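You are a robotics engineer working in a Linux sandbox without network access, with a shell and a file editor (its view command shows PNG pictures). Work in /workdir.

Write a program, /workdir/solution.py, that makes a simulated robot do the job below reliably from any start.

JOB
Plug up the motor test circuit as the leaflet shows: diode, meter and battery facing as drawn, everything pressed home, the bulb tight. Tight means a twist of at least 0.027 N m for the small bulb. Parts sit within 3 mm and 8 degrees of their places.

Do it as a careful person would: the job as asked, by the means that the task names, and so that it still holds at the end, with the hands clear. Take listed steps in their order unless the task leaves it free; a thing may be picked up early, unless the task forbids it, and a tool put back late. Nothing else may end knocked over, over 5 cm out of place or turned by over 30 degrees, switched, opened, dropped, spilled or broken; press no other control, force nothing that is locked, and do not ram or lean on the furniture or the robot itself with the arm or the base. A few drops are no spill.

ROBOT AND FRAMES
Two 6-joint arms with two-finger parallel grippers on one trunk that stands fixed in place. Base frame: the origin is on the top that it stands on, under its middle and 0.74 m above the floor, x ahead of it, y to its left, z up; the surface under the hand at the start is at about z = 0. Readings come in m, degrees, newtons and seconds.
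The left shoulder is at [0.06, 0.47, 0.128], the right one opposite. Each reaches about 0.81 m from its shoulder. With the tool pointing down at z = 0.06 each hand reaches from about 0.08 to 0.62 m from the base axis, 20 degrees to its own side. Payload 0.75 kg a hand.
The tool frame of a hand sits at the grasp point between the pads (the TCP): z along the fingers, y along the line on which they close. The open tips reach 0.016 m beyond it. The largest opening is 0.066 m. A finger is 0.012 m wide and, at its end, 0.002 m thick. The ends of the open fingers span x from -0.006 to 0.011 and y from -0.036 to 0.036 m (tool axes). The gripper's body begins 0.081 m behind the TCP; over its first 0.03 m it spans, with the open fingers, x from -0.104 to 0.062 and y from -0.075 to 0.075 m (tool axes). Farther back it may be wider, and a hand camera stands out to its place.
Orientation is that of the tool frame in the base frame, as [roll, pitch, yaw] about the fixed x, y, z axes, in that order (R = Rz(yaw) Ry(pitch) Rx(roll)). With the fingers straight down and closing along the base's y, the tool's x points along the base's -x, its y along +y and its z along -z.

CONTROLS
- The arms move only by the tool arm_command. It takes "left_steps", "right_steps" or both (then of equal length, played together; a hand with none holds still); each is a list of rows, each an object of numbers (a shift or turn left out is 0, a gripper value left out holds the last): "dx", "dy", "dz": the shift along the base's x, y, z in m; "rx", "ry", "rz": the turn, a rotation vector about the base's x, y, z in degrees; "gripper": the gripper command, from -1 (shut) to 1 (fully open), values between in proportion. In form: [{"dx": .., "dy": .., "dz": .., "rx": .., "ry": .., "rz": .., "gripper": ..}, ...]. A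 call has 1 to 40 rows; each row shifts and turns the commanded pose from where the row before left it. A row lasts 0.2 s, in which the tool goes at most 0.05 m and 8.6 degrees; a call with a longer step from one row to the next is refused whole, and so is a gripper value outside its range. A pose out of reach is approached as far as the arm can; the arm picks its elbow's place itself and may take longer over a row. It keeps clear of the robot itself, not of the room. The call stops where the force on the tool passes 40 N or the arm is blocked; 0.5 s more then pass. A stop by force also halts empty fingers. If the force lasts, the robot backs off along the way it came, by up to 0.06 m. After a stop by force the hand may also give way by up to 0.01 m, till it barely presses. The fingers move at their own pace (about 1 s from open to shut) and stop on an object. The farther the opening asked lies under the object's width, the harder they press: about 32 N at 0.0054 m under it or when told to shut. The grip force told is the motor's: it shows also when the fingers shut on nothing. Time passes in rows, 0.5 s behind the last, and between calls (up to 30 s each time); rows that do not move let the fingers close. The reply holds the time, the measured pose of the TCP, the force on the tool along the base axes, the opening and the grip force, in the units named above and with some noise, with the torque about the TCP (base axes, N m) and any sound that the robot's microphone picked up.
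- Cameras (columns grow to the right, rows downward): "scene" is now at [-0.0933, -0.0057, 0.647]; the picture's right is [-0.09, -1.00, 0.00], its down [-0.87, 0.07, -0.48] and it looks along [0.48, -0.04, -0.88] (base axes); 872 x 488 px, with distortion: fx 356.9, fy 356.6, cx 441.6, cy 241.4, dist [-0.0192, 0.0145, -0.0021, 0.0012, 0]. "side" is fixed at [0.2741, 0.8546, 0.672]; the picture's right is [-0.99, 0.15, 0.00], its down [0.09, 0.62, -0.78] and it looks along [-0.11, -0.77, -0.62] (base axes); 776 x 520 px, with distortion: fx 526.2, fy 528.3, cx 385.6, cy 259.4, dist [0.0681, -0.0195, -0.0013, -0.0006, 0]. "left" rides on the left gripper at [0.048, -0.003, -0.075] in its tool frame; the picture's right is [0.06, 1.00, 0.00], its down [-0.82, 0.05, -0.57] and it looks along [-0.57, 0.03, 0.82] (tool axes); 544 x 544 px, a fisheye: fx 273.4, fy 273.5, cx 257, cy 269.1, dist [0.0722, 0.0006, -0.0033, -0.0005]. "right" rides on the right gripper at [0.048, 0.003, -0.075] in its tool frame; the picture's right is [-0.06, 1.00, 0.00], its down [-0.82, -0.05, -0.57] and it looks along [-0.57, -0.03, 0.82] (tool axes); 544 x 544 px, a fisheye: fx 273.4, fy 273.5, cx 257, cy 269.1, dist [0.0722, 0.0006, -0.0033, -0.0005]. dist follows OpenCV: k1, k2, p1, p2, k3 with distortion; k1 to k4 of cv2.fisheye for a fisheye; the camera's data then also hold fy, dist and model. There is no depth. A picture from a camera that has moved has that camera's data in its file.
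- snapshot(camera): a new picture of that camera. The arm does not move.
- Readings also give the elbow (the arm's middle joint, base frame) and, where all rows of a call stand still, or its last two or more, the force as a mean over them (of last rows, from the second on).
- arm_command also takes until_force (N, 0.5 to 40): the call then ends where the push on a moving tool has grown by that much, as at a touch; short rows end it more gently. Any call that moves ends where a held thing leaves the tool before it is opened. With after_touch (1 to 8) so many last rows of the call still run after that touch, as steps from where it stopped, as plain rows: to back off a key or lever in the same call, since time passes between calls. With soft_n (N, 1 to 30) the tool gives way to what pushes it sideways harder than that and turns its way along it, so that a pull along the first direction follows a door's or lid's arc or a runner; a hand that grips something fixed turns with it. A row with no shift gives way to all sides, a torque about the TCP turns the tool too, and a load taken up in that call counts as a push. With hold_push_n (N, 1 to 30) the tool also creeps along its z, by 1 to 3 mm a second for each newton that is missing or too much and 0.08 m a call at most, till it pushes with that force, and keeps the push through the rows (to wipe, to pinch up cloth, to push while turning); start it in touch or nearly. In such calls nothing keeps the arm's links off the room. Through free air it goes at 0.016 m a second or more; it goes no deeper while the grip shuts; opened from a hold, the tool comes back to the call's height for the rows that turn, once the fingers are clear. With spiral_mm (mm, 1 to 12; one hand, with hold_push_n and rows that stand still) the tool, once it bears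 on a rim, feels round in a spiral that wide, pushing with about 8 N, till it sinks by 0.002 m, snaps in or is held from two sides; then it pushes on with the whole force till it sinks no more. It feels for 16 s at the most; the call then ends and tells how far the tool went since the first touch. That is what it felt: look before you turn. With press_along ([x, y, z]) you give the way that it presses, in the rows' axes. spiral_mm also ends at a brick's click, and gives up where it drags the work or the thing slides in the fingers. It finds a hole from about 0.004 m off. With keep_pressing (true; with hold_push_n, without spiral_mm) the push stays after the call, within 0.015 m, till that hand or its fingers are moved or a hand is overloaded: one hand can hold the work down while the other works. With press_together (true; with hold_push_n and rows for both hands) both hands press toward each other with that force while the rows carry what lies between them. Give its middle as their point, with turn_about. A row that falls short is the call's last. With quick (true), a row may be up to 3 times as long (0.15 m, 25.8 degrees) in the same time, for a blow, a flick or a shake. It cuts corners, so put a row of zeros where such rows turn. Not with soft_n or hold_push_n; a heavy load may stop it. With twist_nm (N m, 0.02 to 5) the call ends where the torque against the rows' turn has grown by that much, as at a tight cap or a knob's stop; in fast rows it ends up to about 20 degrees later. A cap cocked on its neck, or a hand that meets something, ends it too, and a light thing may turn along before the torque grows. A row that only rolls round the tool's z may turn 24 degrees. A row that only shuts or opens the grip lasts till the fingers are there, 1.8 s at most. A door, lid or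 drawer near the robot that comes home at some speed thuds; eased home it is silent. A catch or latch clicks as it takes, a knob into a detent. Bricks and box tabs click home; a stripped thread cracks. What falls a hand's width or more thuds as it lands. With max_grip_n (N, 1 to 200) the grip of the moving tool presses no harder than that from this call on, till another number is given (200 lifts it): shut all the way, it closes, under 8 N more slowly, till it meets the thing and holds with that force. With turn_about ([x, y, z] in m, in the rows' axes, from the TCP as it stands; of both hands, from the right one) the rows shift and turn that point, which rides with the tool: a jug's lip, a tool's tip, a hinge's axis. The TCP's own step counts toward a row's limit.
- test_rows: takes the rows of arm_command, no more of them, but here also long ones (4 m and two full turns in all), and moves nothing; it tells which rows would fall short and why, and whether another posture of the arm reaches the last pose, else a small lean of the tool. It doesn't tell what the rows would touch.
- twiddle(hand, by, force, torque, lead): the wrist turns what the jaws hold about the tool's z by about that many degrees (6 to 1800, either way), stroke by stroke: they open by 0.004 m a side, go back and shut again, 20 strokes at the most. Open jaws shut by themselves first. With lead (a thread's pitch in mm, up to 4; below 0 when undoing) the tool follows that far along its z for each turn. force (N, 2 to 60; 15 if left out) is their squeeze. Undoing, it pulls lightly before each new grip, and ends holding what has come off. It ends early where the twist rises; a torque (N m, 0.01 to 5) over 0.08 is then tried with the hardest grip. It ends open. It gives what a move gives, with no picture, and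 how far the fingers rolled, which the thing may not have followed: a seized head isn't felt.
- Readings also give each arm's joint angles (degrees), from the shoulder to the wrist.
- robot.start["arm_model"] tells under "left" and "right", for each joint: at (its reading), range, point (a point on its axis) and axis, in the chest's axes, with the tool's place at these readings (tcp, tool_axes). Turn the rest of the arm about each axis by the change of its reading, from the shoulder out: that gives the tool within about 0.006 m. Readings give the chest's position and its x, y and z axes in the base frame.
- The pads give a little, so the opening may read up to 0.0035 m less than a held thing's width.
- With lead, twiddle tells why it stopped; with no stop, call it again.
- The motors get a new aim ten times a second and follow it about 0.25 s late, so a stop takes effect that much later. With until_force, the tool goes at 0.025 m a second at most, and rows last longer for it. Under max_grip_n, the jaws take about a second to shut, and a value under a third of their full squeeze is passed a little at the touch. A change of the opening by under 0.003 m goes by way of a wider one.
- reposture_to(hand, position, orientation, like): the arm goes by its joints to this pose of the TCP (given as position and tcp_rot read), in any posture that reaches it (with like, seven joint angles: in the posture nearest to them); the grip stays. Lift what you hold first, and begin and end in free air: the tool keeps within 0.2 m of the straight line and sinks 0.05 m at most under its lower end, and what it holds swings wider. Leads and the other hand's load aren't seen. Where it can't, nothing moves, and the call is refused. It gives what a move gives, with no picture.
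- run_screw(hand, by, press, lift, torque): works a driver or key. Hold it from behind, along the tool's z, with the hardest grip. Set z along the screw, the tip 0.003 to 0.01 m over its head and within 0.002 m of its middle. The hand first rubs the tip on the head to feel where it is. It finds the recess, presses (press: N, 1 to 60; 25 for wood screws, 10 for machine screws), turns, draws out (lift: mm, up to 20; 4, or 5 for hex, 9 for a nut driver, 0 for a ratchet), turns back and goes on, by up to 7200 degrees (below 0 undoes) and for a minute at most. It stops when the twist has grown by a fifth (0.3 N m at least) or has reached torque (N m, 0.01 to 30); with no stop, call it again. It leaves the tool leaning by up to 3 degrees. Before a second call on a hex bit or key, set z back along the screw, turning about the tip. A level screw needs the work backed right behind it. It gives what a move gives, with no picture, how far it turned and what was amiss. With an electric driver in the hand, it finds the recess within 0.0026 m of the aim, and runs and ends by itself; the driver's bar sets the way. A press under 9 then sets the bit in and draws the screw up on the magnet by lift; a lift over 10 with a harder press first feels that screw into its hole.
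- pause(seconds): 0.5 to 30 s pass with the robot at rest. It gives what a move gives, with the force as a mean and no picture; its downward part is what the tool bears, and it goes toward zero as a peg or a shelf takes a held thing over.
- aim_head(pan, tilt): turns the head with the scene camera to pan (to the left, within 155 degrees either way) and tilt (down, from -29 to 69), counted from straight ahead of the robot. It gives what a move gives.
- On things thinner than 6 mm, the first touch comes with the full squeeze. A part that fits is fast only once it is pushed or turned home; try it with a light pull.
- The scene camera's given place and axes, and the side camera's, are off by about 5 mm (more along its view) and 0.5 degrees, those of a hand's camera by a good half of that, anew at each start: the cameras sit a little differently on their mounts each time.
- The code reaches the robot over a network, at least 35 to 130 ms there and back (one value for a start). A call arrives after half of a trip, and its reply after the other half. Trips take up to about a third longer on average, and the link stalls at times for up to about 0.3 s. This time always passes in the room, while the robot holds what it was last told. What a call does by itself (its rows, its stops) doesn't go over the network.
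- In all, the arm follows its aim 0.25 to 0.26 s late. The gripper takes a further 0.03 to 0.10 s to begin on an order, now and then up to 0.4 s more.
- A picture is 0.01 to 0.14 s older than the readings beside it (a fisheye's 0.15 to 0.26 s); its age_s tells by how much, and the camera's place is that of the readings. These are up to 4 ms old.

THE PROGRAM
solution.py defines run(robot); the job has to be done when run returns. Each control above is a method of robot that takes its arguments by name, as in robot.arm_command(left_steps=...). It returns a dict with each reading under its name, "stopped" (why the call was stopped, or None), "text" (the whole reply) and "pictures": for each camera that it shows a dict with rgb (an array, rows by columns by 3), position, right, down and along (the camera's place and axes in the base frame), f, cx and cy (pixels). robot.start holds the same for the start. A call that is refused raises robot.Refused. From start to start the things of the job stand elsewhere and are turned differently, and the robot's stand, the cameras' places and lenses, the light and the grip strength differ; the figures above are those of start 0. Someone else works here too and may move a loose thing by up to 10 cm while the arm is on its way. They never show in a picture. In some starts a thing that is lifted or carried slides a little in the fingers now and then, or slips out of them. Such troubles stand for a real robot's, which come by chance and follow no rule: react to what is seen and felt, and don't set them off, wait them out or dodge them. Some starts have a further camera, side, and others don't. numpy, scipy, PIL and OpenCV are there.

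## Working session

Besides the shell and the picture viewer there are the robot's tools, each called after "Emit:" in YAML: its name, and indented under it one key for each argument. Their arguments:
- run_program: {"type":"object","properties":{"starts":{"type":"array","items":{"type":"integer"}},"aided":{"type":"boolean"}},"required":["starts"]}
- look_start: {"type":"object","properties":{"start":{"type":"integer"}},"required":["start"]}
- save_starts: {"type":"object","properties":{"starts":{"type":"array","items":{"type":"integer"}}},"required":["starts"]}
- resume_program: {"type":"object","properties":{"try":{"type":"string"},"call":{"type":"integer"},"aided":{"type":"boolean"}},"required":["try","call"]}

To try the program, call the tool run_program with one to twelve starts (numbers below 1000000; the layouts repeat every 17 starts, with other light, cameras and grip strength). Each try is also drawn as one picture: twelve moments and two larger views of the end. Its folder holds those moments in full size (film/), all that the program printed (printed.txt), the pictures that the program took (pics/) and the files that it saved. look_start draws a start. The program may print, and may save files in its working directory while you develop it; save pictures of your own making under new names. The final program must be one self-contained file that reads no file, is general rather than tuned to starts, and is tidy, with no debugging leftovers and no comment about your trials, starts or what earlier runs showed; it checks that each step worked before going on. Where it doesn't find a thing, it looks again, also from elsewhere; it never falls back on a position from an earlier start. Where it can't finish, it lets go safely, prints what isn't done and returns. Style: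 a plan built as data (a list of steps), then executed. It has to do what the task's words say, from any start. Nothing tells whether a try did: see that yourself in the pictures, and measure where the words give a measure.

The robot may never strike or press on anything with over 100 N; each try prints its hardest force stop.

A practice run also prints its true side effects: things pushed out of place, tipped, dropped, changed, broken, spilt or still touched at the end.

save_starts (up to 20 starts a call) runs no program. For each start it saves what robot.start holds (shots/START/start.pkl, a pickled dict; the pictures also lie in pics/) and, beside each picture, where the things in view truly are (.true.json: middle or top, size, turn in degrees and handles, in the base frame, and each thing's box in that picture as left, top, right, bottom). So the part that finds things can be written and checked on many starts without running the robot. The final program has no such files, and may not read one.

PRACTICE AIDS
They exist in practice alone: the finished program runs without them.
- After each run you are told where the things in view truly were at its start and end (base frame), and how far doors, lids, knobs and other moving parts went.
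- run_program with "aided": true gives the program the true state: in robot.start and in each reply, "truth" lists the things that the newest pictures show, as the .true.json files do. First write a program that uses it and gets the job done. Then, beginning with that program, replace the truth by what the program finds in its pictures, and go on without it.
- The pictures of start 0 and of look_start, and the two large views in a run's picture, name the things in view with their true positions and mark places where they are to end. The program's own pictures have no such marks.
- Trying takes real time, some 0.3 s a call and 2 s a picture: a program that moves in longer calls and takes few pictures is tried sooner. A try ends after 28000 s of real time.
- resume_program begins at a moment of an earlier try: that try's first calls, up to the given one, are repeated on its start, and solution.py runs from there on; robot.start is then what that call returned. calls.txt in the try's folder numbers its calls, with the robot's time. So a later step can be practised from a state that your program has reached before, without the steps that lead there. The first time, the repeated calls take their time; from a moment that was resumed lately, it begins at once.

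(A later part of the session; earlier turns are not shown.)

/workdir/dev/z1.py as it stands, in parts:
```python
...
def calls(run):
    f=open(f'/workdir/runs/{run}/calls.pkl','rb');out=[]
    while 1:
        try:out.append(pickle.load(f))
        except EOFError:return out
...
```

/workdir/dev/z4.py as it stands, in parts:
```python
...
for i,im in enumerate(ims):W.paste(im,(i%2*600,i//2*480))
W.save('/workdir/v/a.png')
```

View /workdir/runs/036_start98/film.png

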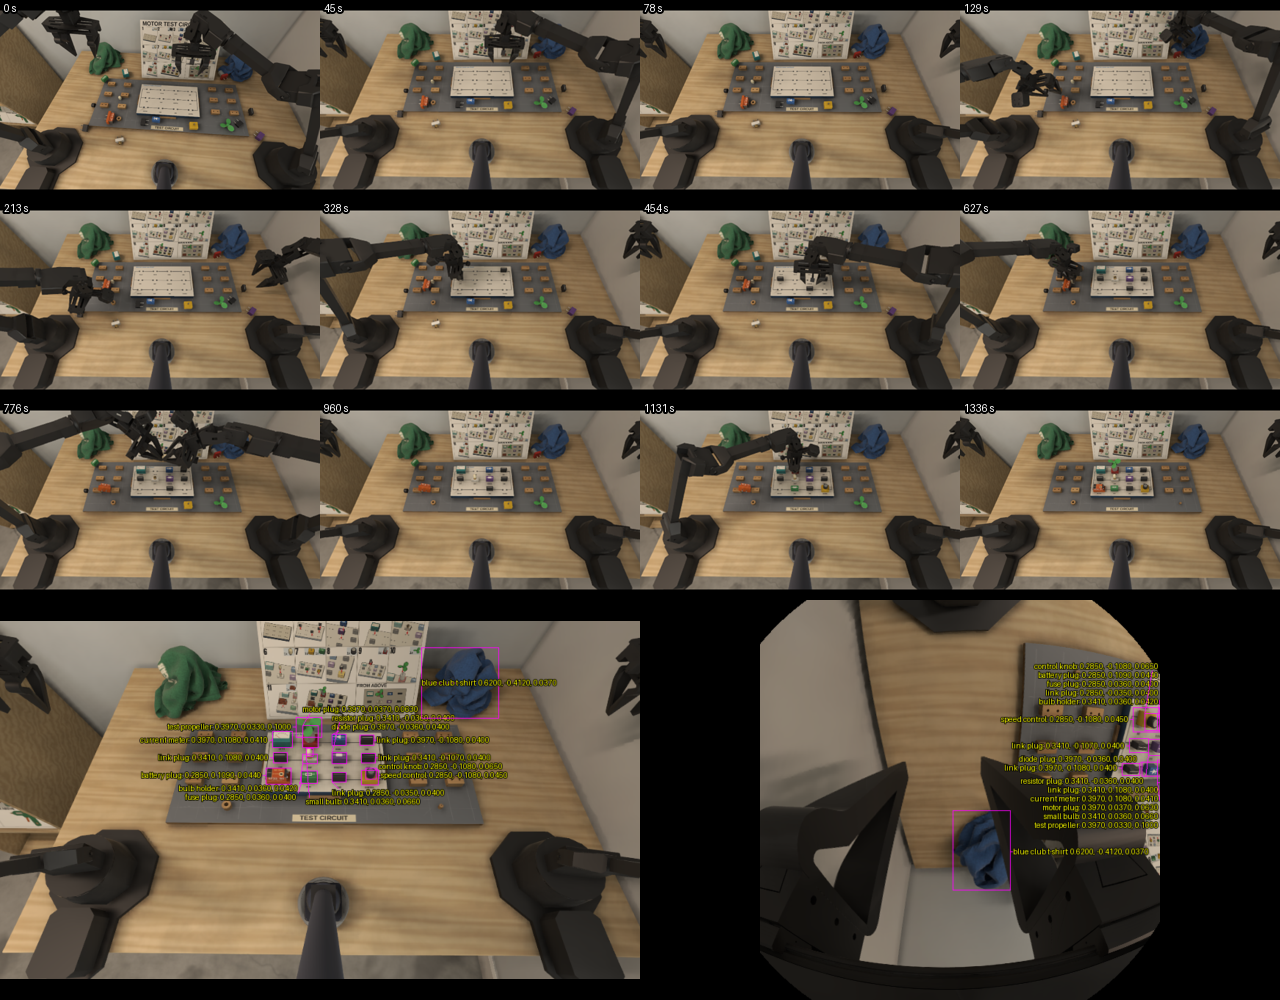

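```bash
cd /workdir/runs; ls 036_start98 036_start98/film; ls 036_start98/pics | wc -l; head -5 036_start98/calls.txt | cut -c1-400; grep -c snap 036_start98/calls.txt; tail -3 036_start98/calls.txt | cut -c1-300
```

```text
036_start98:
calls.txt
film
film.png
pics
printed.txt
solution.py

036_start98/film:
00_0s.png
01_45s.png
02_78s.png
03_129s.png
04_213s.png
05_328s.png
06_454s.png
07_627s.png
08_776s.png
09_960s.png
10_1131s.png
11_1336s.png
366
1 2.2 s arm_command
2 5.5 s arm_command
3 6.6 s aim_head
4 6.7 s snapshot
5 10.6 s arm_command
179
754 1331.0 s arm_command
755 1331.0 s snapshot
756 1335.5 s arm_command
```

```bash
cd /workdir/runs; python3 - <<'E'
import glob,cv2,numpy as np
ims=[]
for s in range(91,103):
    f=sorted(glob.glob(f'036_start{s}/film/*.png'))[-1]
    im=cv2.imread(f); h,w=im.shape[:2]
    c=im[int(.12*h):int(.66*h),int(.33*w):int(.70*w)]
    c=cv2.resize(c,(420,344),interpolation=cv2.INTER_CUBIC)
    cv2.putText(c,str(s),(5,22),0,.8,(0,255,255),2); ims.append(c)
cv2.imwrite('/workdir/v/a.png',np.vstack([np.hstack(ims[i:i+4]) for i in (0,4,8)]))
E
ls 036_start98/pics | head -8; cat 036_start98/printed.txt; awk '$2>700 && $2<960' 036_start98/calls.txt | awk '{printf "%s:%s:%s ", $1,$2,substr($4,1,4)}' | cut -c1-3000
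```

```text
000_left.json
000_left.png
000_right.json
000_right.png
000_scene.json
000_scene.png
000_side.json
000_side.png
link: there was no good way to its place from where it lay
bulb: the left hand is held up
bulb: the left hand is held up
bulb: there was no good way to its place from where it lay
bulb: the left hand is held up
bulb: the left hand is held up
bulb: it did not go in
battery: it is not where it was
battery: there was no good way to its place from where it lay
battery: there was no good way to its place from where it lay
411:701.9:arm_ 412:703.2:arm_ 413:707.6:arm_ 414:709.8:arm_ 415:709.8:snap 416:712.8:arm_ 417:712.9:snap 418:715.9:arm_ 419:723.5:arm_ 420:723.6:snap 421:725.5:arm_ 422:726.8:arm_ 423:728.2:arm_ 424:729.0:arm_ 425:731.1:arm_ 426:732.8:arm_ 427:736.8:arm_ 428:738.9:arm_ 429:739.0:snap 430:741.4:arm_ 431:741.4:snap 432:744.4:arm_ 433:750.2:arm_ 434:750.2:snap 435:752.1:arm_ 436:753.2:arm_ 437:754.4:arm_ 438:755.3:arm_ 439:756.0:arm_ 440:756.8:arm_ 441:757.5:arm_ 442:758.3:arm_ 443:759.7:arm_ 444:761.6:arm_ 445:761.7:snap 446:764.8:arm_ 447:764.9:snap 448:766.2:arm_ 449:769.7:arm_ 450:769.8:snap 451:771.6:arm_ 452:771.6:snap 453:773.2:arm_ 454:774.4:arm_ 455:775.1:arm_ 456:775.9:arm_ 457:777.3:arm_ 458:778.2:arm_ 459:780.2:arm_ 460:780.2:snap 461:784.5:arm_ 462:787.1:arm_ 463:787.1:snap 464:788.5:arm_ 465:789.7:arm_ 466:790.4:arm_ 467:791.2:arm_ 468:791.9:arm_ 469:794.1:arm_ 470:795.0:arm_ 471:796.3:arm_ 472:797.1:arm_ 473:815.0:arm_ 474:816.2:arm_ 475:816.2:snap 476:817.9:arm_ 477:820.2:snap 478:822.7:arm_ 479:822.8:snap 480:824.1:arm_ 481:825.2:arm_ 482:826.0:arm_ 483:828.2:arm_ 484:831.1:arm_ 485:831.2:snap 486:832.2:arm_ 487:834.0:arm_ 488:834.1:snap 489:838.1:arm_ 490:841.9:arm_ 491:843.0:arm_ 492:843.1:snap 493:844.7:arm_ 494:846.1:arm_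 495:847.0:arm_ 496:847.7:arm_ 497:849.1:arm_ 498:861.0:arm_ 499:862.0:arm_ 500:863.5:arm_ 501:872.3:arm_ 502:873.5:arm_ 503:874.2:arm_ 504:874.3:snap 505:875.7:arm_ 506:876.9:arm_ 507:878.3:arm_ 508:879.0:arm_ 509:880.4:arm_ 510:891.1:arm_ 511:892.3:arm_ 512:893.9:arm_ 513:902.4:arm_ 514:903.6:arm_ 515:904.3:arm_ 516:904.4:snap 517:906.2:arm_ 518:906.9:arm_ 519:907.7:arm_ 520:908.5:arm_ 521:910.5:arm_ 522:920.1:arm_ 523:921.1:arm_ 524:922.6:arm_ 525:928.2:arm_ 526:929.0:arm_ 527:929.0:snap 528:930.4:arm_ 529:931.8:arm_ 530:932.5:arm_ 531:933.3:arm_ 532:934.8:arm_ 533:936.4:arm_ 534:937.4:arm_ 535:938.9:arm_ 536:942.7:arm_ 537:944.0:arm_ 538:944.0:snap 539:945.9:arm_ 540:947.2:arm_ 541:948.0:arm_ 542:950.9:arm_ 543:952.7:arm_ 544:954.7:arm_ 
```

View /workdir/v/a.png

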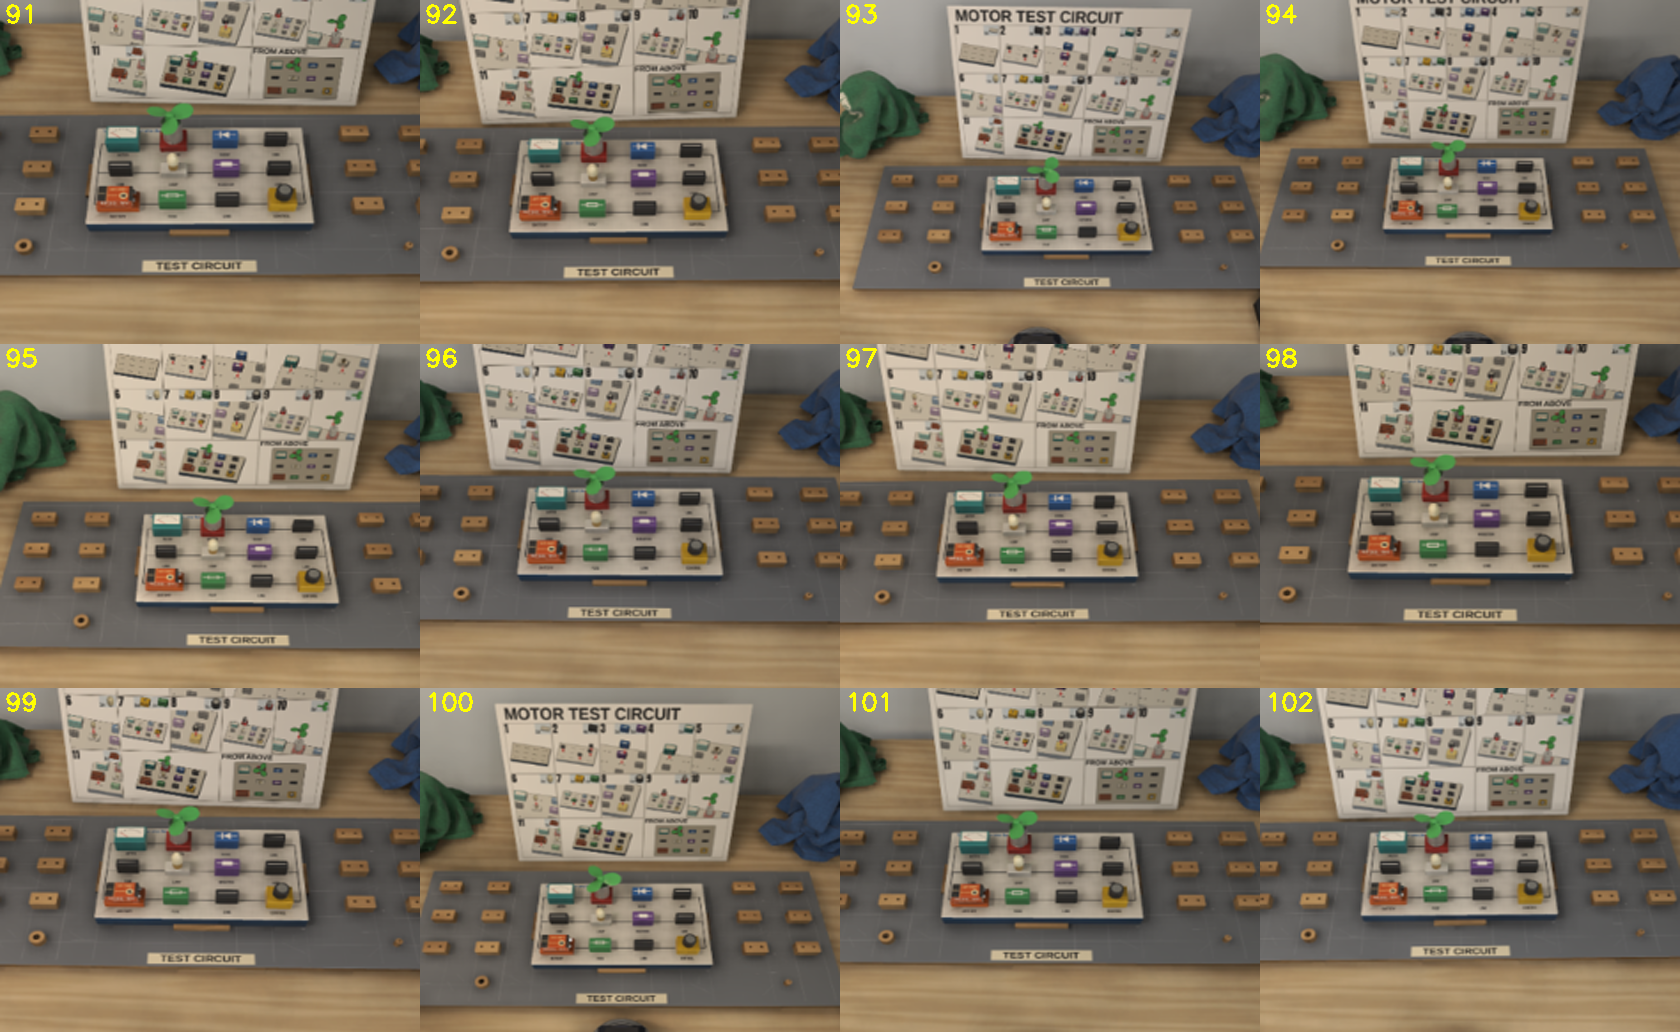

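```bash
cd /workdir/runs; ls 036_start98/pics/*.png | sed 's/.*\///' | tr '\n' ' ' | cut -c1-600; echo; cat 036_start98/pics/$(ls 036_start98/pics | grep json | sed -n 100p); echo; python3 - <<'E'
import re
for s in (98,):
    L=[l.split() for l in open(f'036_start{s}/calls.txt')]
    sn=[(int(l[0]),float(l[1])) for l in L if l[3]=='snapshot']
    print([(i+1,c,t) for i,(c,t) in enumerate(sn) if 640<t<1010])
E
```

```text
000_left.png 000_right.png 000_scene.png 000_side.png 005_scene.png 007_left.png 010_left.png 012_left.png 015_left.png 017_left.png 020_left.png 022_left.png 024_left.png 027_left.png 029_left.png 032_left.png 036_right.png 038_right.png 041_right.png 043_right.png 046_right.png 048_right.png 051_right.png 053_right.png 055_right.png 058_right.png 060_right.png 064_scene.png 068_left.png 070_left.png 074_right.png 077_right.png 081_right.png 083_right.png 087_left.png 090_left.png 094_right.png 096_right.png 100_right.png 102_right.png 106_left.png 108_left.png 112_left.png 114_left.png 118_l

{"position": [0.3413, -0.0603, 0.1853], "right": [-0.9966, -0.0781, 0.028], "down": [-0.0652, 0.9458, 0.3182], "along": [-0.0514, 0.3153, -0.9476], "f": 273.4, "cx": 257.0, "cy": 269.1, "fy": 273.5, "dist": [0.0722, 0.0006, -0.0033, -0.0005], "model": "fisheye", "age_s": 0.215}
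[(108, 382, 640.4), (109, 385, 645.1), (110, 392, 658.5), (111, 394, 660.9), (112, 404, 687.6), (113, 406, 690.7), (114, 409, 698.2), (115, 415, 709.8), (116, 417, 712.9), (117, 420, 723.6), (118, 429, 739.0), (119, 431, 741.4), (120, 434, 750.2), (121, 445, 761.7), (122, 447, 764.9), (123, 450, 769.8), (124, 452, 771.6), (125, 460, 780.2), (126, 463, 787.1), (127, 475, 816.2), (128, 477, 820.2), (129, 479, 822.8), (130, 485, 831.2), (131, 488, 834.1), (132, 492, 843.1), (133, 504, 874.3), (134, 516, 904.4), (135, 527, 929.0), (136, 538, 944.0), (137, 547, 964.2), (138, 554, 972.3), (139, 556, 978.8), (140, 568, 993.8), (141, 571, 1000.4), (142, 577, 1007.6)]
```

```bash
cd /workdir/runs; python3 - <<'E'
import glob,cv2,numpy as np
fs=[f for f in sorted(glob.glob('036_start98/pics/*.png')) if 400<int(f.split('/')[-1][:3])<490]
ims=[]
for f in fs[:15]:
    im=cv2.imread(f); c=cv2.resize(im[120:460,100:440],(340,340)); cv2.putText(c,f.split('/')[-1][:-4],(5,22),0,.7,(0,255,255),2); ims.append(c)
while len(ims)%5: ims.append(ims[0]*0)
cv2.imwrite('/workdir/v/a.png',np.vstack([np.hstack(ims[i:i+5]) for i in range(0,len(ims),5)]))
E
```

```text
(no output)
```

View /workdir/v/a.png

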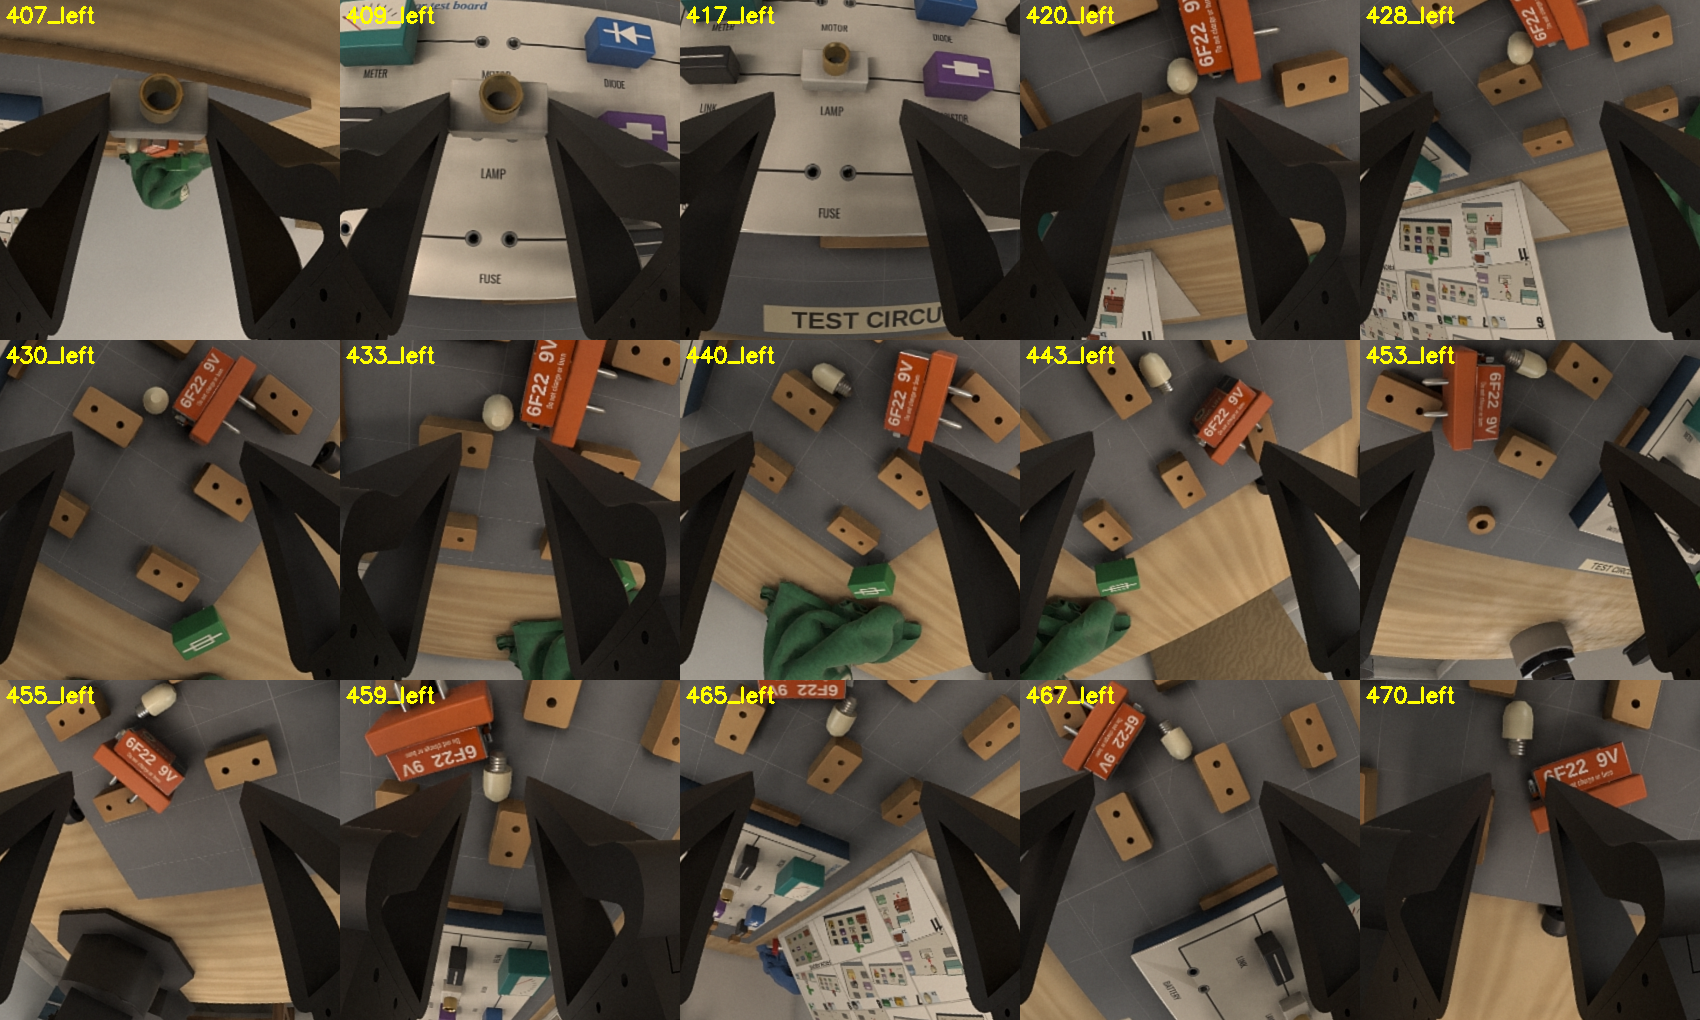

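```bash
cd /workdir/runs; python3 - <<'E'
L=[l.split() for l in open('036_start100/calls.txt')]
t0=0
for l in L:
    t=float(l[1])
    if t-t0>7 and t<700: print(l[0],t,'%.1f'%(t-t0),l[3],end=' | ')
    t0=t
print()
sn=[(int(l[0]),float(l[1])) for l in L if l[3]=='snapshot']
import glob
fs=sorted(glob.glob('036_start100/pics/*.png'))[4:]
print(len(sn),len(fs))
print([(f.split('/')[-1][:-4],t) for f,(c,t) in zip(fs,sn) if 200<t<620])
E
```

```text
89 153.2 8.7 arm_command | 99 176.2 8.0 arm_command | 149 266.4 7.9 arm_command | 211 375.0 17.3 arm_command | 215 384.2 7.3 arm_command | 221 407.0 17.1 arm_command | 234 429.9 11.8 arm_command | 238 438.9 7.2 arm_command | 244 461.6 17.2 arm_command | 259 493.2 7.1 arm_command | 321 585.5 8.0 arm_command | 
174 174
[('142_right', 206.7), ('145_right', 210.9), ('148_left', 219.5), ('151_left', 222.5), ('154_left', 229.6), ('161_left', 237.0), ('163_left', 240.5), ('166_right', 247.1), ('169_right', 249.2), ('178_right', 258.5), ('182_right', 269.6), ('191_right', 283.6), ('194_left', 289.2), ('201_left', 296.4), ('204_left', 302.9), ('207_right', 307.3), ('209_right', 309.5), ('217_right', 316.8), ('220_right', 323.9), ('230_right', 336.5), ('233_right', 341.9), ('240_right', 348.5), ('242_right', 352.0), ('249_right', 375.1), ('251_right', 376.9), ('253_right', 384.2), ('260_right', 407.1), ('262_right', 409.1), ('274_right', 429.9), ('276_right', 431.7), ('278_right', 439.0), ('286_right', 462.8), ('295_right', 479.2), ('297_right', 482.0), ('301_right', 493.2), ('307_right', 500.4), ('309_right', 505.3), ('312_left', 511.1), ('315_left', 513.0), ('322_left', 520.9), ('325_left', 528.5), ('337_left', 543.9), ('340_left', 549.4), ('349_left', 558.8), ('351_left', 562.9), ('354_right', 567.7), ('357_right', 569.8), ('364_right',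 577.5), ('367_right', 588.7), ('376_right', 600.4), ('379_right', 605.8), ('385_right', 612.9), ('387_right', 617.1)]
```

```bash
cd /workdir/runs; python3 - <<'E'
import glob,cv2,numpy as np
fs=[f for f in sorted(glob.glob('036_start100/pics/*.png')) if 230<int(f.split('/')[-1][:3])<310]
ims=[]
for f in fs[:15]:
    im=cv2.imread(f); c=cv2.resize(im[140:330,170:360],(340,340),interpolation=cv2.INTER_CUBIC); cv2.putText(c,f.split('/')[-1][:-4],(5,22),0,.7,(0,255,255),2); ims.append(c)
while len(ims)%5: ims.append(ims[0]*0)
cv2.imwrite('/workdir/v/a.png',np.vstack([np.hstack(ims[i:i+5]) for i in range(0,len(ims),5)]))
E
```

```text
(no output)
```

View /workdir/v/a.png

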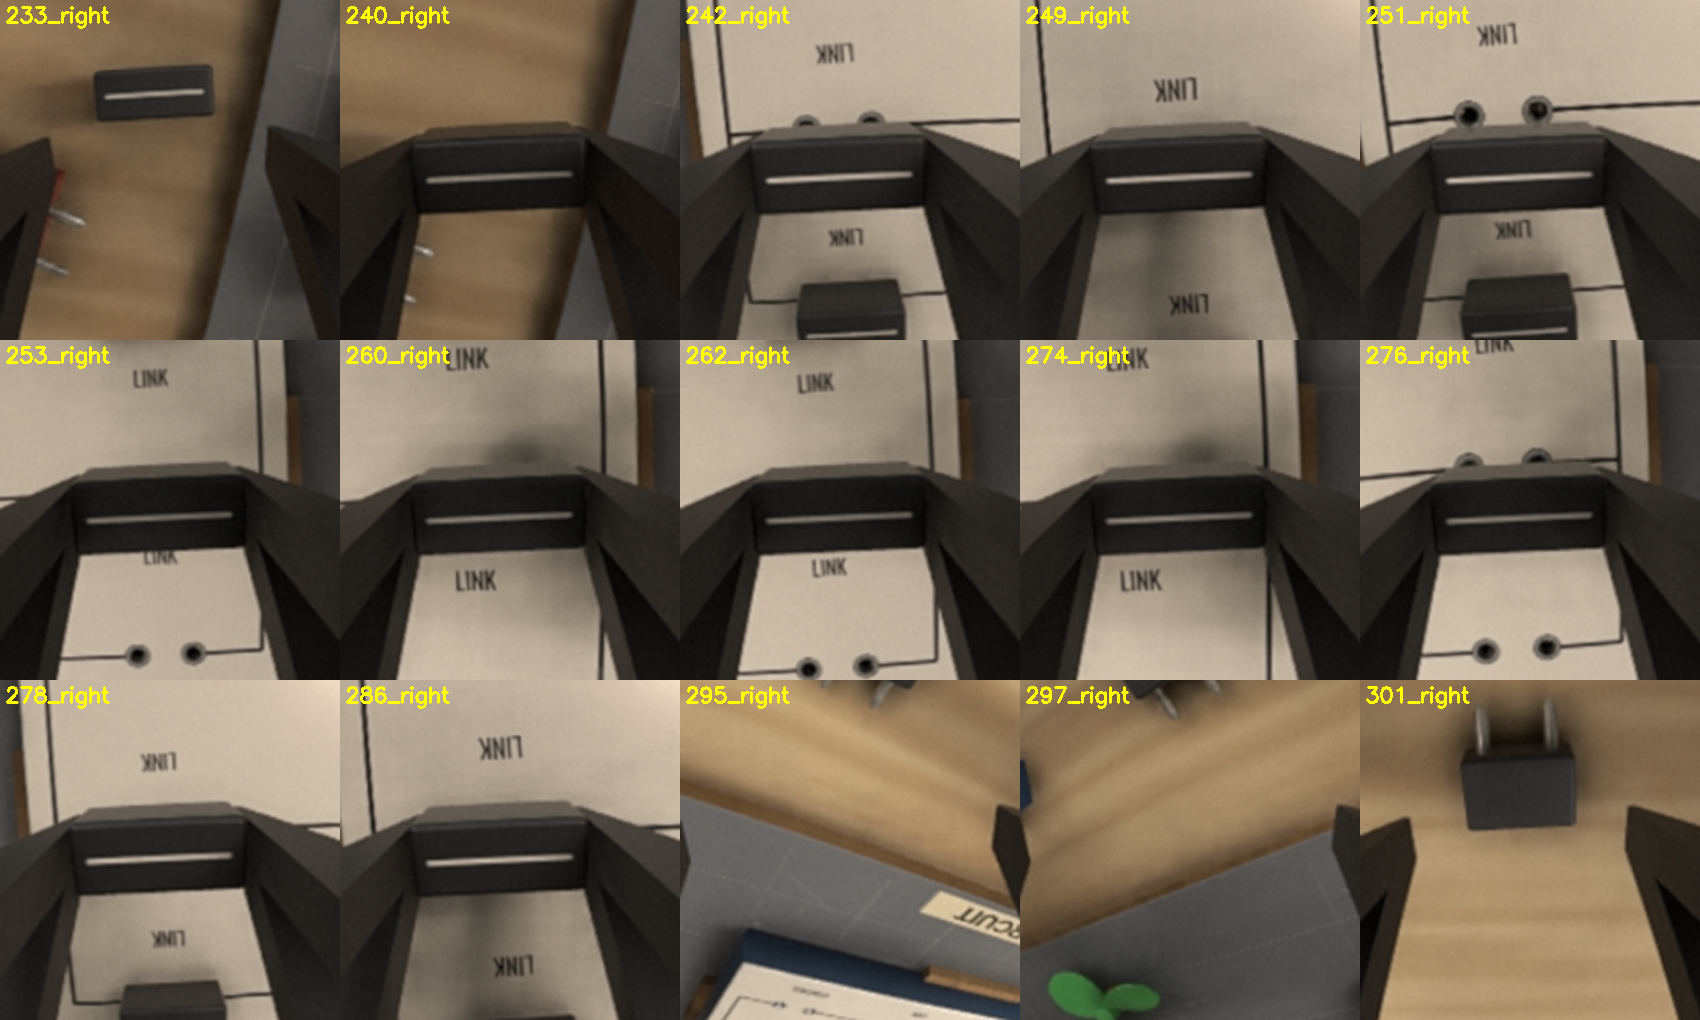

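```bash
cd /workdir/runs; for r in 023 025 028 029 030 035; do n=$(ls -d ${r}_* 2>/dev/null | wc -l); echo "== $r ($n tries)"; cat ${r}_*/trace.txt 2>/dev/null | grep SETBACK | sed 's/.*SETBACK //' | cut -c1-60 | sort | uniq -c | sort -rn; grep -l "heard: .*thud" ${r}_*/trace.txt 2>/dev/null | tr '\n' ' '; echo; done; cat ../dev/src/58_survey.py; cat ../dev/src/60_space.py
```

```text
== 023 (12 tries)
      3 it did not go in
      1 there was no good way to its place from where it lay
      1 no way to its place from this grasp
      1 it is not where it was
      1 it does not sit in its place
023_start26/trace.txt 
== 025 (12 tries)
      9 it did not go in
      7 it is not to be found
      6 there was no good way to its place from where it lay
      6 it is not in the hand as it was
      5 the left hand is held up
      5 it is not where it was
      2 it does not sit in its place
      1 the right hand is held up
      1 the left arm was stopped: out of reach
      1 the fingers missed it
025_start44/trace.txt 
== 028 (12 tries)
     23 there was no good way to its place from where it lay
      8 it did not go in
      4 the left hand is held up
      2 no way to its place from this grasp
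      2 it is not where it was
      2 it is not in the hand as it was
      1 the left arm was stopped: stopped in row 29 (left hand): the
      1 the fingers missed it
      1 it has turned in the fingers
      1 it does not sit in its place

== 029 (12 tries)
     11 the left arm was stopped: out of reach
      6 it is not where it was
      5 no camera can be brought near
      3 it is not to be found
      3 it did not go in
      2 it has turned in the fingers
      1 there was no good way to its place from where it lay
      1 the left hand is held up
      1 the left arm was stopped: stopped in row 8 (left hand): the 
      1 no way to its place from this grasp
      1 no free way for the right arm
      1 it does not sit in its place

== 030 (1 tries)

== 035 (12 tries)
      6 there was no good way to its place from where it lay
      3 it is not where it was
      2 the left arm was stopped: stopped in row 3 (left hand): the 
      2 it did not go in
      1 the fingers missed it

# ---------------------------------------------------------------- finding parts

class Survey:
    """Pictures of the table laid flat on it and blended, to pick out the spots that have a part's colour."""
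    PITCH = 2 * MM

    def __init__(self, views):
        self.views = views
        self.points = level_grid(-0.02 * X, 0.3, 0.58, self.PITCH)
        shape = self.points.shape[:2]
        floors = np.max([top * (FIXTURE.gaps(self.points[::2, ::2] + (top - MM) * Z) < 0) for top in (12 * MM, BOARD_TOP)], 0)
        self.points[..., 2] = cv2.blur(cv2.resize(floors, shape[::-1]), (5, 5)) + 14 * MM
        total, weights = np.zeros(self.points.shape), np.zeros(shape)
        for view in views:
            sight = view.eye - self.points
            sharpness = view.focus[0] * sight[..., 2] ** 2 / np.linalg.norm(sight, axis=-1) ** 3
            weight = view.grid_shows(self.points, 4) * sharpness ** 3
            total += weight[..., None] * view.colours(self.points)
            weights += weight
        self.seen = weights > 0
        self.tone = tones(total / (weights[..., None] + 1))
        self.usual = commonness(self.tone, self.seen)

    def spots(self, kind):
        """Points that look like the part from afar, each with a score, the likeliest first."""
        odds = colour_odds(self.tone, self.usual, kind.colour)
        odds = cv2.GaussianBlur(np.float32(np.maximum(odds + 1, 0) * self.seen), (0, 0), 1)
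        filled = cv2.morphologyEx(odds, cv2.MORPH_CLOSE, np.ones((5, 5)))
        span = round((2 * kind.body.radius + 25 * MM) / self.PITCH)
        large = np.maximum(*[cv2.morphologyEx(filled, cv2.MORPH_OPEN, np.ones(bar)) for bar in ((1, span), (span, 1))])
        scores = cv2.GaussianBlur(np.maximum(odds - large, 0), (0, 0), 0.3 * kind.girth / self.PITCH)
        peaks = (scores >= cv2.dilate(scores, np.ones((11, 11)))) & (scores > 0.05)
        order = np.argsort(-scores[peaks])
        return self.points[peaks][order], scores[peaks][order]

    def likeness(self, kind, point):
        """How well the two best views of a point agree with the part lying there."""
        views = [view for view in self.views if view.shows(level_grid(point, 0.015, 0.015, 0.015)[::2, ::2].reshape(-1, 3)).all()]
        views.sort(key=lambda view: np.linalg.norm(view.eye - point) / view.focus[0] / unit(view.eye - point)[2] ** 0.5)
        return Search(kind, views[:2], point, FIXTURE).resting_poses(np.arange(-12, 13, 3) * MM)[2].max() if views else 0.0

    def leads(self, kind, taken):
        """The points outside the taken solid at which the part may lie, and a score for each."""
        points, scores = self.spots(kind)
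        free = (taken.gaps(points) > 4 * MM) & (taken.gaps(points * [1, 1, 0] + 4 * MM * Z) > -3 * MM)
        free &= scores > 0.15 * scores[free].max(initial=0)
        most = 20 if kind.symmetry else 45
        return [(point, self.likeness(kind, point) + 25 * score) for point, score in zip(points[free][:most], scores[free])]


# ---------------------------------------------------------------- getting about

# No loose part reaches above this level; the hands travel over it.
CLUTTER = Body(box(3000, 3000, -100, 66))
DOWN = about(Y, np.pi)


@dataclass(eq=False)
class Part:
    """A part and its pose: on the bench or, while it is held, in the tool's frame.

    With it go the views that it was measured in, the log odds that it does not face the other way,
    its pose in the hand when it was last known to move there, whether it has snapped home
    and how far it has been screwed in.
    """
    kind: Kind
    place: np.ndarray
    views: list = field(default_factory=list)
    sureness: float = 0.0
    anchor: np.ndarray = None
    home: bool = False
    wound: float = 0.0

    @property
    def core(self):
        return apply(self.place, self.kind.core)

    @property
    def solid(self):
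        return self.kind.body.at(self.place)


def parking(arm):
    return arm.base @ shift([0.27, -0.5 * arm.side, 0.28]) @ DOWN


class Space:
    """What stands on the bench, and ways for the arms that keep clear of it."""

    def __init__(self, rig, stand):
        self.rig = rig
        self.furniture = joined([BACKDROP, STANDS.at(stand)])
        self.loose, self.seated, self.errand = [], [], None
        self.dice = np.random.default_rng(0)

    def obstacles(self, without=()):
        return joined([FIXTURE, self.furniture, *[p.solid for p in self.loose + self.seated if p not in without]])

    def taken(self):
        """The room that is known to be taken up by something other than the bench."""
        return joined([self.furniture, *[part.solid for part in self.loose + self.seated]])

    def ground(self):
        return joined([FIXTURE, *[part.solid for part in self.seated]])

    def lying(self, kind):
        return [part for part in self.loose if part.kind is kind]

    def skyline(self):
        return joined([CLUTTER, self.furniture, *[part.solid for part in self.seated]])

    def raised(self, arm, q):
        """These joint angles, or those that lift the hand straight up out of the clutter."""
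        lift = CLUTTER.corners[:, 2].max() + 22 * MM - arm.cloud(q)[:, 2].min()
        return arm.joints_for(shift(lift * Z) @ arm.tool_at(q)) if lift > 5 * MM else q

    def way(self, arm, goal):
        """Joint angles through which the arm gets to the goal, or None."""
        other = self.rig.other(arm)
        hazards = ((self.skyline(), 15 * MM), (other.solid(other.q), 45 * MM))
        last = arm.joints_for(goal)
        start, end = self.raised(arm, arm.q), self.raised(arm, last)

        def pinch(corners):
            """By how much a way lacks the berth due to the hazards; less is due near its ends."""
            path = np.vstack([np.linspace(a, b, 14) for a, b in zip(corners, corners[1:])])
            cloud = arm.cloud(path)
            gone = np.r_[0, np.cumsum(np.linalg.norm(np.diff(cloud, axis=0), axis=-1).max(1))]
            rooms = [(np.array([solid.near(points.mean(0), 0.55).gaps(points).min() for points in cloud]), berth)
                     for solid, berth in hazards]
            lack = 0
            for gaps, berth in [*rooms, (arm.clearance(arm.tool_at(path)) + 12 * MM, 15 * MM)]:
                ends = np.minimum(gaps[0] + 0.1 * gone, gaps[-1] + 0.1 * (gone[-1] - gone))
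                lack = max(lack, np.max(np.minimum(berth, ends - 2 * MM) - gaps) * 15 * MM / berth)
            return lack

        detours = self.dice.normal(size=(60, 6)) * np.linspace(0.05, 0.6, 60)[:, None] * [1, 0.6, 0.6, 1, 0.6, 1]
        middles = [[]] + [[arm.joints_for(shift(lift * Z) @ arm.tool_at(q)) for q in (start, end)] for lift in (0.04, 0.09)]
        least, best = 7 * MM, None
        for middle in middles + [[q] for q in np.clip((start + end) / 2 + detours, LOWEST, HIGHEST)]:
            if least > 0 and all(np.all((q >= LOWEST) & (q <= HIGHEST)) for q in middle):
                lack = pinch([start, *middle, end])
                if lack < least:
                    least, best = lack, [arm.q, start, *middle, end, last]
        return best and [b for a, b in zip(best, best[1:]) if b is not a]

    def travel(self, arm, goal):
        other, self.errand = self.rig.other(arm), (arm, goal)
        if not other.load and min(arm.side * (other.tool - tool)[1, 3] for tool in (arm.tool, goal)) < 0.3:
            self.park(other)
        corners = self.way(arm, goal)
        if not corners:
            raise Setback(f"no free way for the {arm.hand} arm")
        self.rig.follow(arm, corners)

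    def park(self, arm):
        corners = self.way(arm, parking(arm)) if distance(arm.tool, parking(arm)) > 0.05 else None
        if corners:
            self.rig.follow(arm, corners)

    def viewpoints(self, arm, point):
        """Two tool poses, soon reached, from which the hand's camera sees the point from different sides."""
        leans = [np.eye(4), *about(X, [-0.3, 0.3]), *about(Y, [-0.5, -0.3, 0.25, 0.45])]
        tools = shift(point) @ products(about(Z, np.arange(12) * 30 * DEG), DOWN, leans, shift([-0.005, 0, -0.075]))
        lowest = apply(tools, finger_cloud(WIDEST)[::8])[..., 2].min(1)
        tools = shift(np.maximum(0.086 - lowest, 0)[:, None] * Z) @ tools
        obstacles = joined([self.furniture, *[part.solid for part in self.seated]])
        q = arm.joints_for(tools)
        eyes = (tools @ arm.eye)[:, :3, 3]
        hidden = [joined([FIXTURE, obstacles]).hits(eye, point[None], 4 * MM).min() < 0.85 for eye in eyes]
        costs = arm.strain(tools) + 2.0 * np.array(hidden) + 1.5 * (1 - unit(eyes - point)[:, 2])
        costs[obstacles.gaps(apply(tools, hand_cloud(WIDEST)[::4])).min(1) < 18 * MM] = np.inf
        apart = np.arccos(np.clip(unit(eyes - point) @ unit(eyes - point).T, -1, 1))
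        total = (costs + 0.15 * np.abs(q - arm.q).max(1))[:, None] + costs + 0.3 * np.abs(q[:, None] - q).max(2) \
            + 6 * np.maximum(36 * DEG - apart, 0)
        i, j = np.unravel_index(total.argmin(), total.shape)
        return total[i, j], [tools[i], tools[j]]

    def awkwardness(self, arm, tools):
        return arm.strain(tools) + tightness(self.furniture.gaps(apply(tools, PALM.cloud[::9])).min(1), 10 * MM, 30 * MM)

    def free_spot(self, arm, attitude):
        """A pose with this lean of the tool, over a level and empty spot that both arms get at, and the spot's height."""
        grid, obstacles = level_grid(-0.05 * X, 0.2, 0.5, 5 * MM), self.obstacles()
        free = [np.array([obstacles.gaps(row + z * MM * Z) > 0 for row in grid]) for z in (6, 16, 26)]
        on_mat = np.array([FIXTURE.gaps(row + 6 * MM * Z) < 0 for row in grid])
        room = np.max([cv2.distanceTransform(np.uint8(floor & free[1] & free[2]), cv2.DIST_L2, 5) * 5 * MM
                       for floor in (free[0], on_mat)], 0)
        grid[..., 2] = 12 * MM * on_mat
        room, spots = np.minimum(room[4:-4:3, 4:-4:3], 55 * MM).ravel(), grid[4:-4:3, 4:-4:3].reshape(-1, 3)
        yaws, options = about(Z, np.arange(8) * 45 * DEG), []
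        for i in np.flatnonzero(room >= room.max() - 20 * MM):
            grips = products(shift(spots[i] + 0.02 * Z), yaws, DOWN, about(Y, [-0.5, 0, 0.5]))
            tools = products(shift(spots[i] + 0.1 * Z), yaws, pose(attitude[:3, :3]))
            costs = arm.strain(tools) + self.awkwardness(arm, shift(-0.08 * Z) @ tools)
            cost = costs.min() + sum(np.minimum(self.awkwardness(a, grips), 4).mean() for a in self.rig.arms) - room[i] / (10 * MM)
            options.append((cost, tools[costs.argmin()], spots[i, 2]))
        return min(options, key=lambda option: option[0])[1:]

    def way_out(self, arm, part, tool):
        """The level shift by which a part, drawn along by the tool in this pose, gains most room."""
        moves = about(Z, np.arange(16) * 22.5 * DEG)[:, :3, 0] * 35 * MM
        points, walls = apply(part.place, part.kind.body.cloud[::3]), self.obstacles([part]).beside(part.core)
        gaps = [np.minimum(walls.gaps(points + share * moves[:, None]).min(1), 25 * MM) for share in (0.3, 0.6, 1)]
        return moves[np.argmin(np.minimum(self.awkwardness(arm, shift(moves) @ tool), 9) - np.mean(gaps, 0) / (4 * MM))]
```

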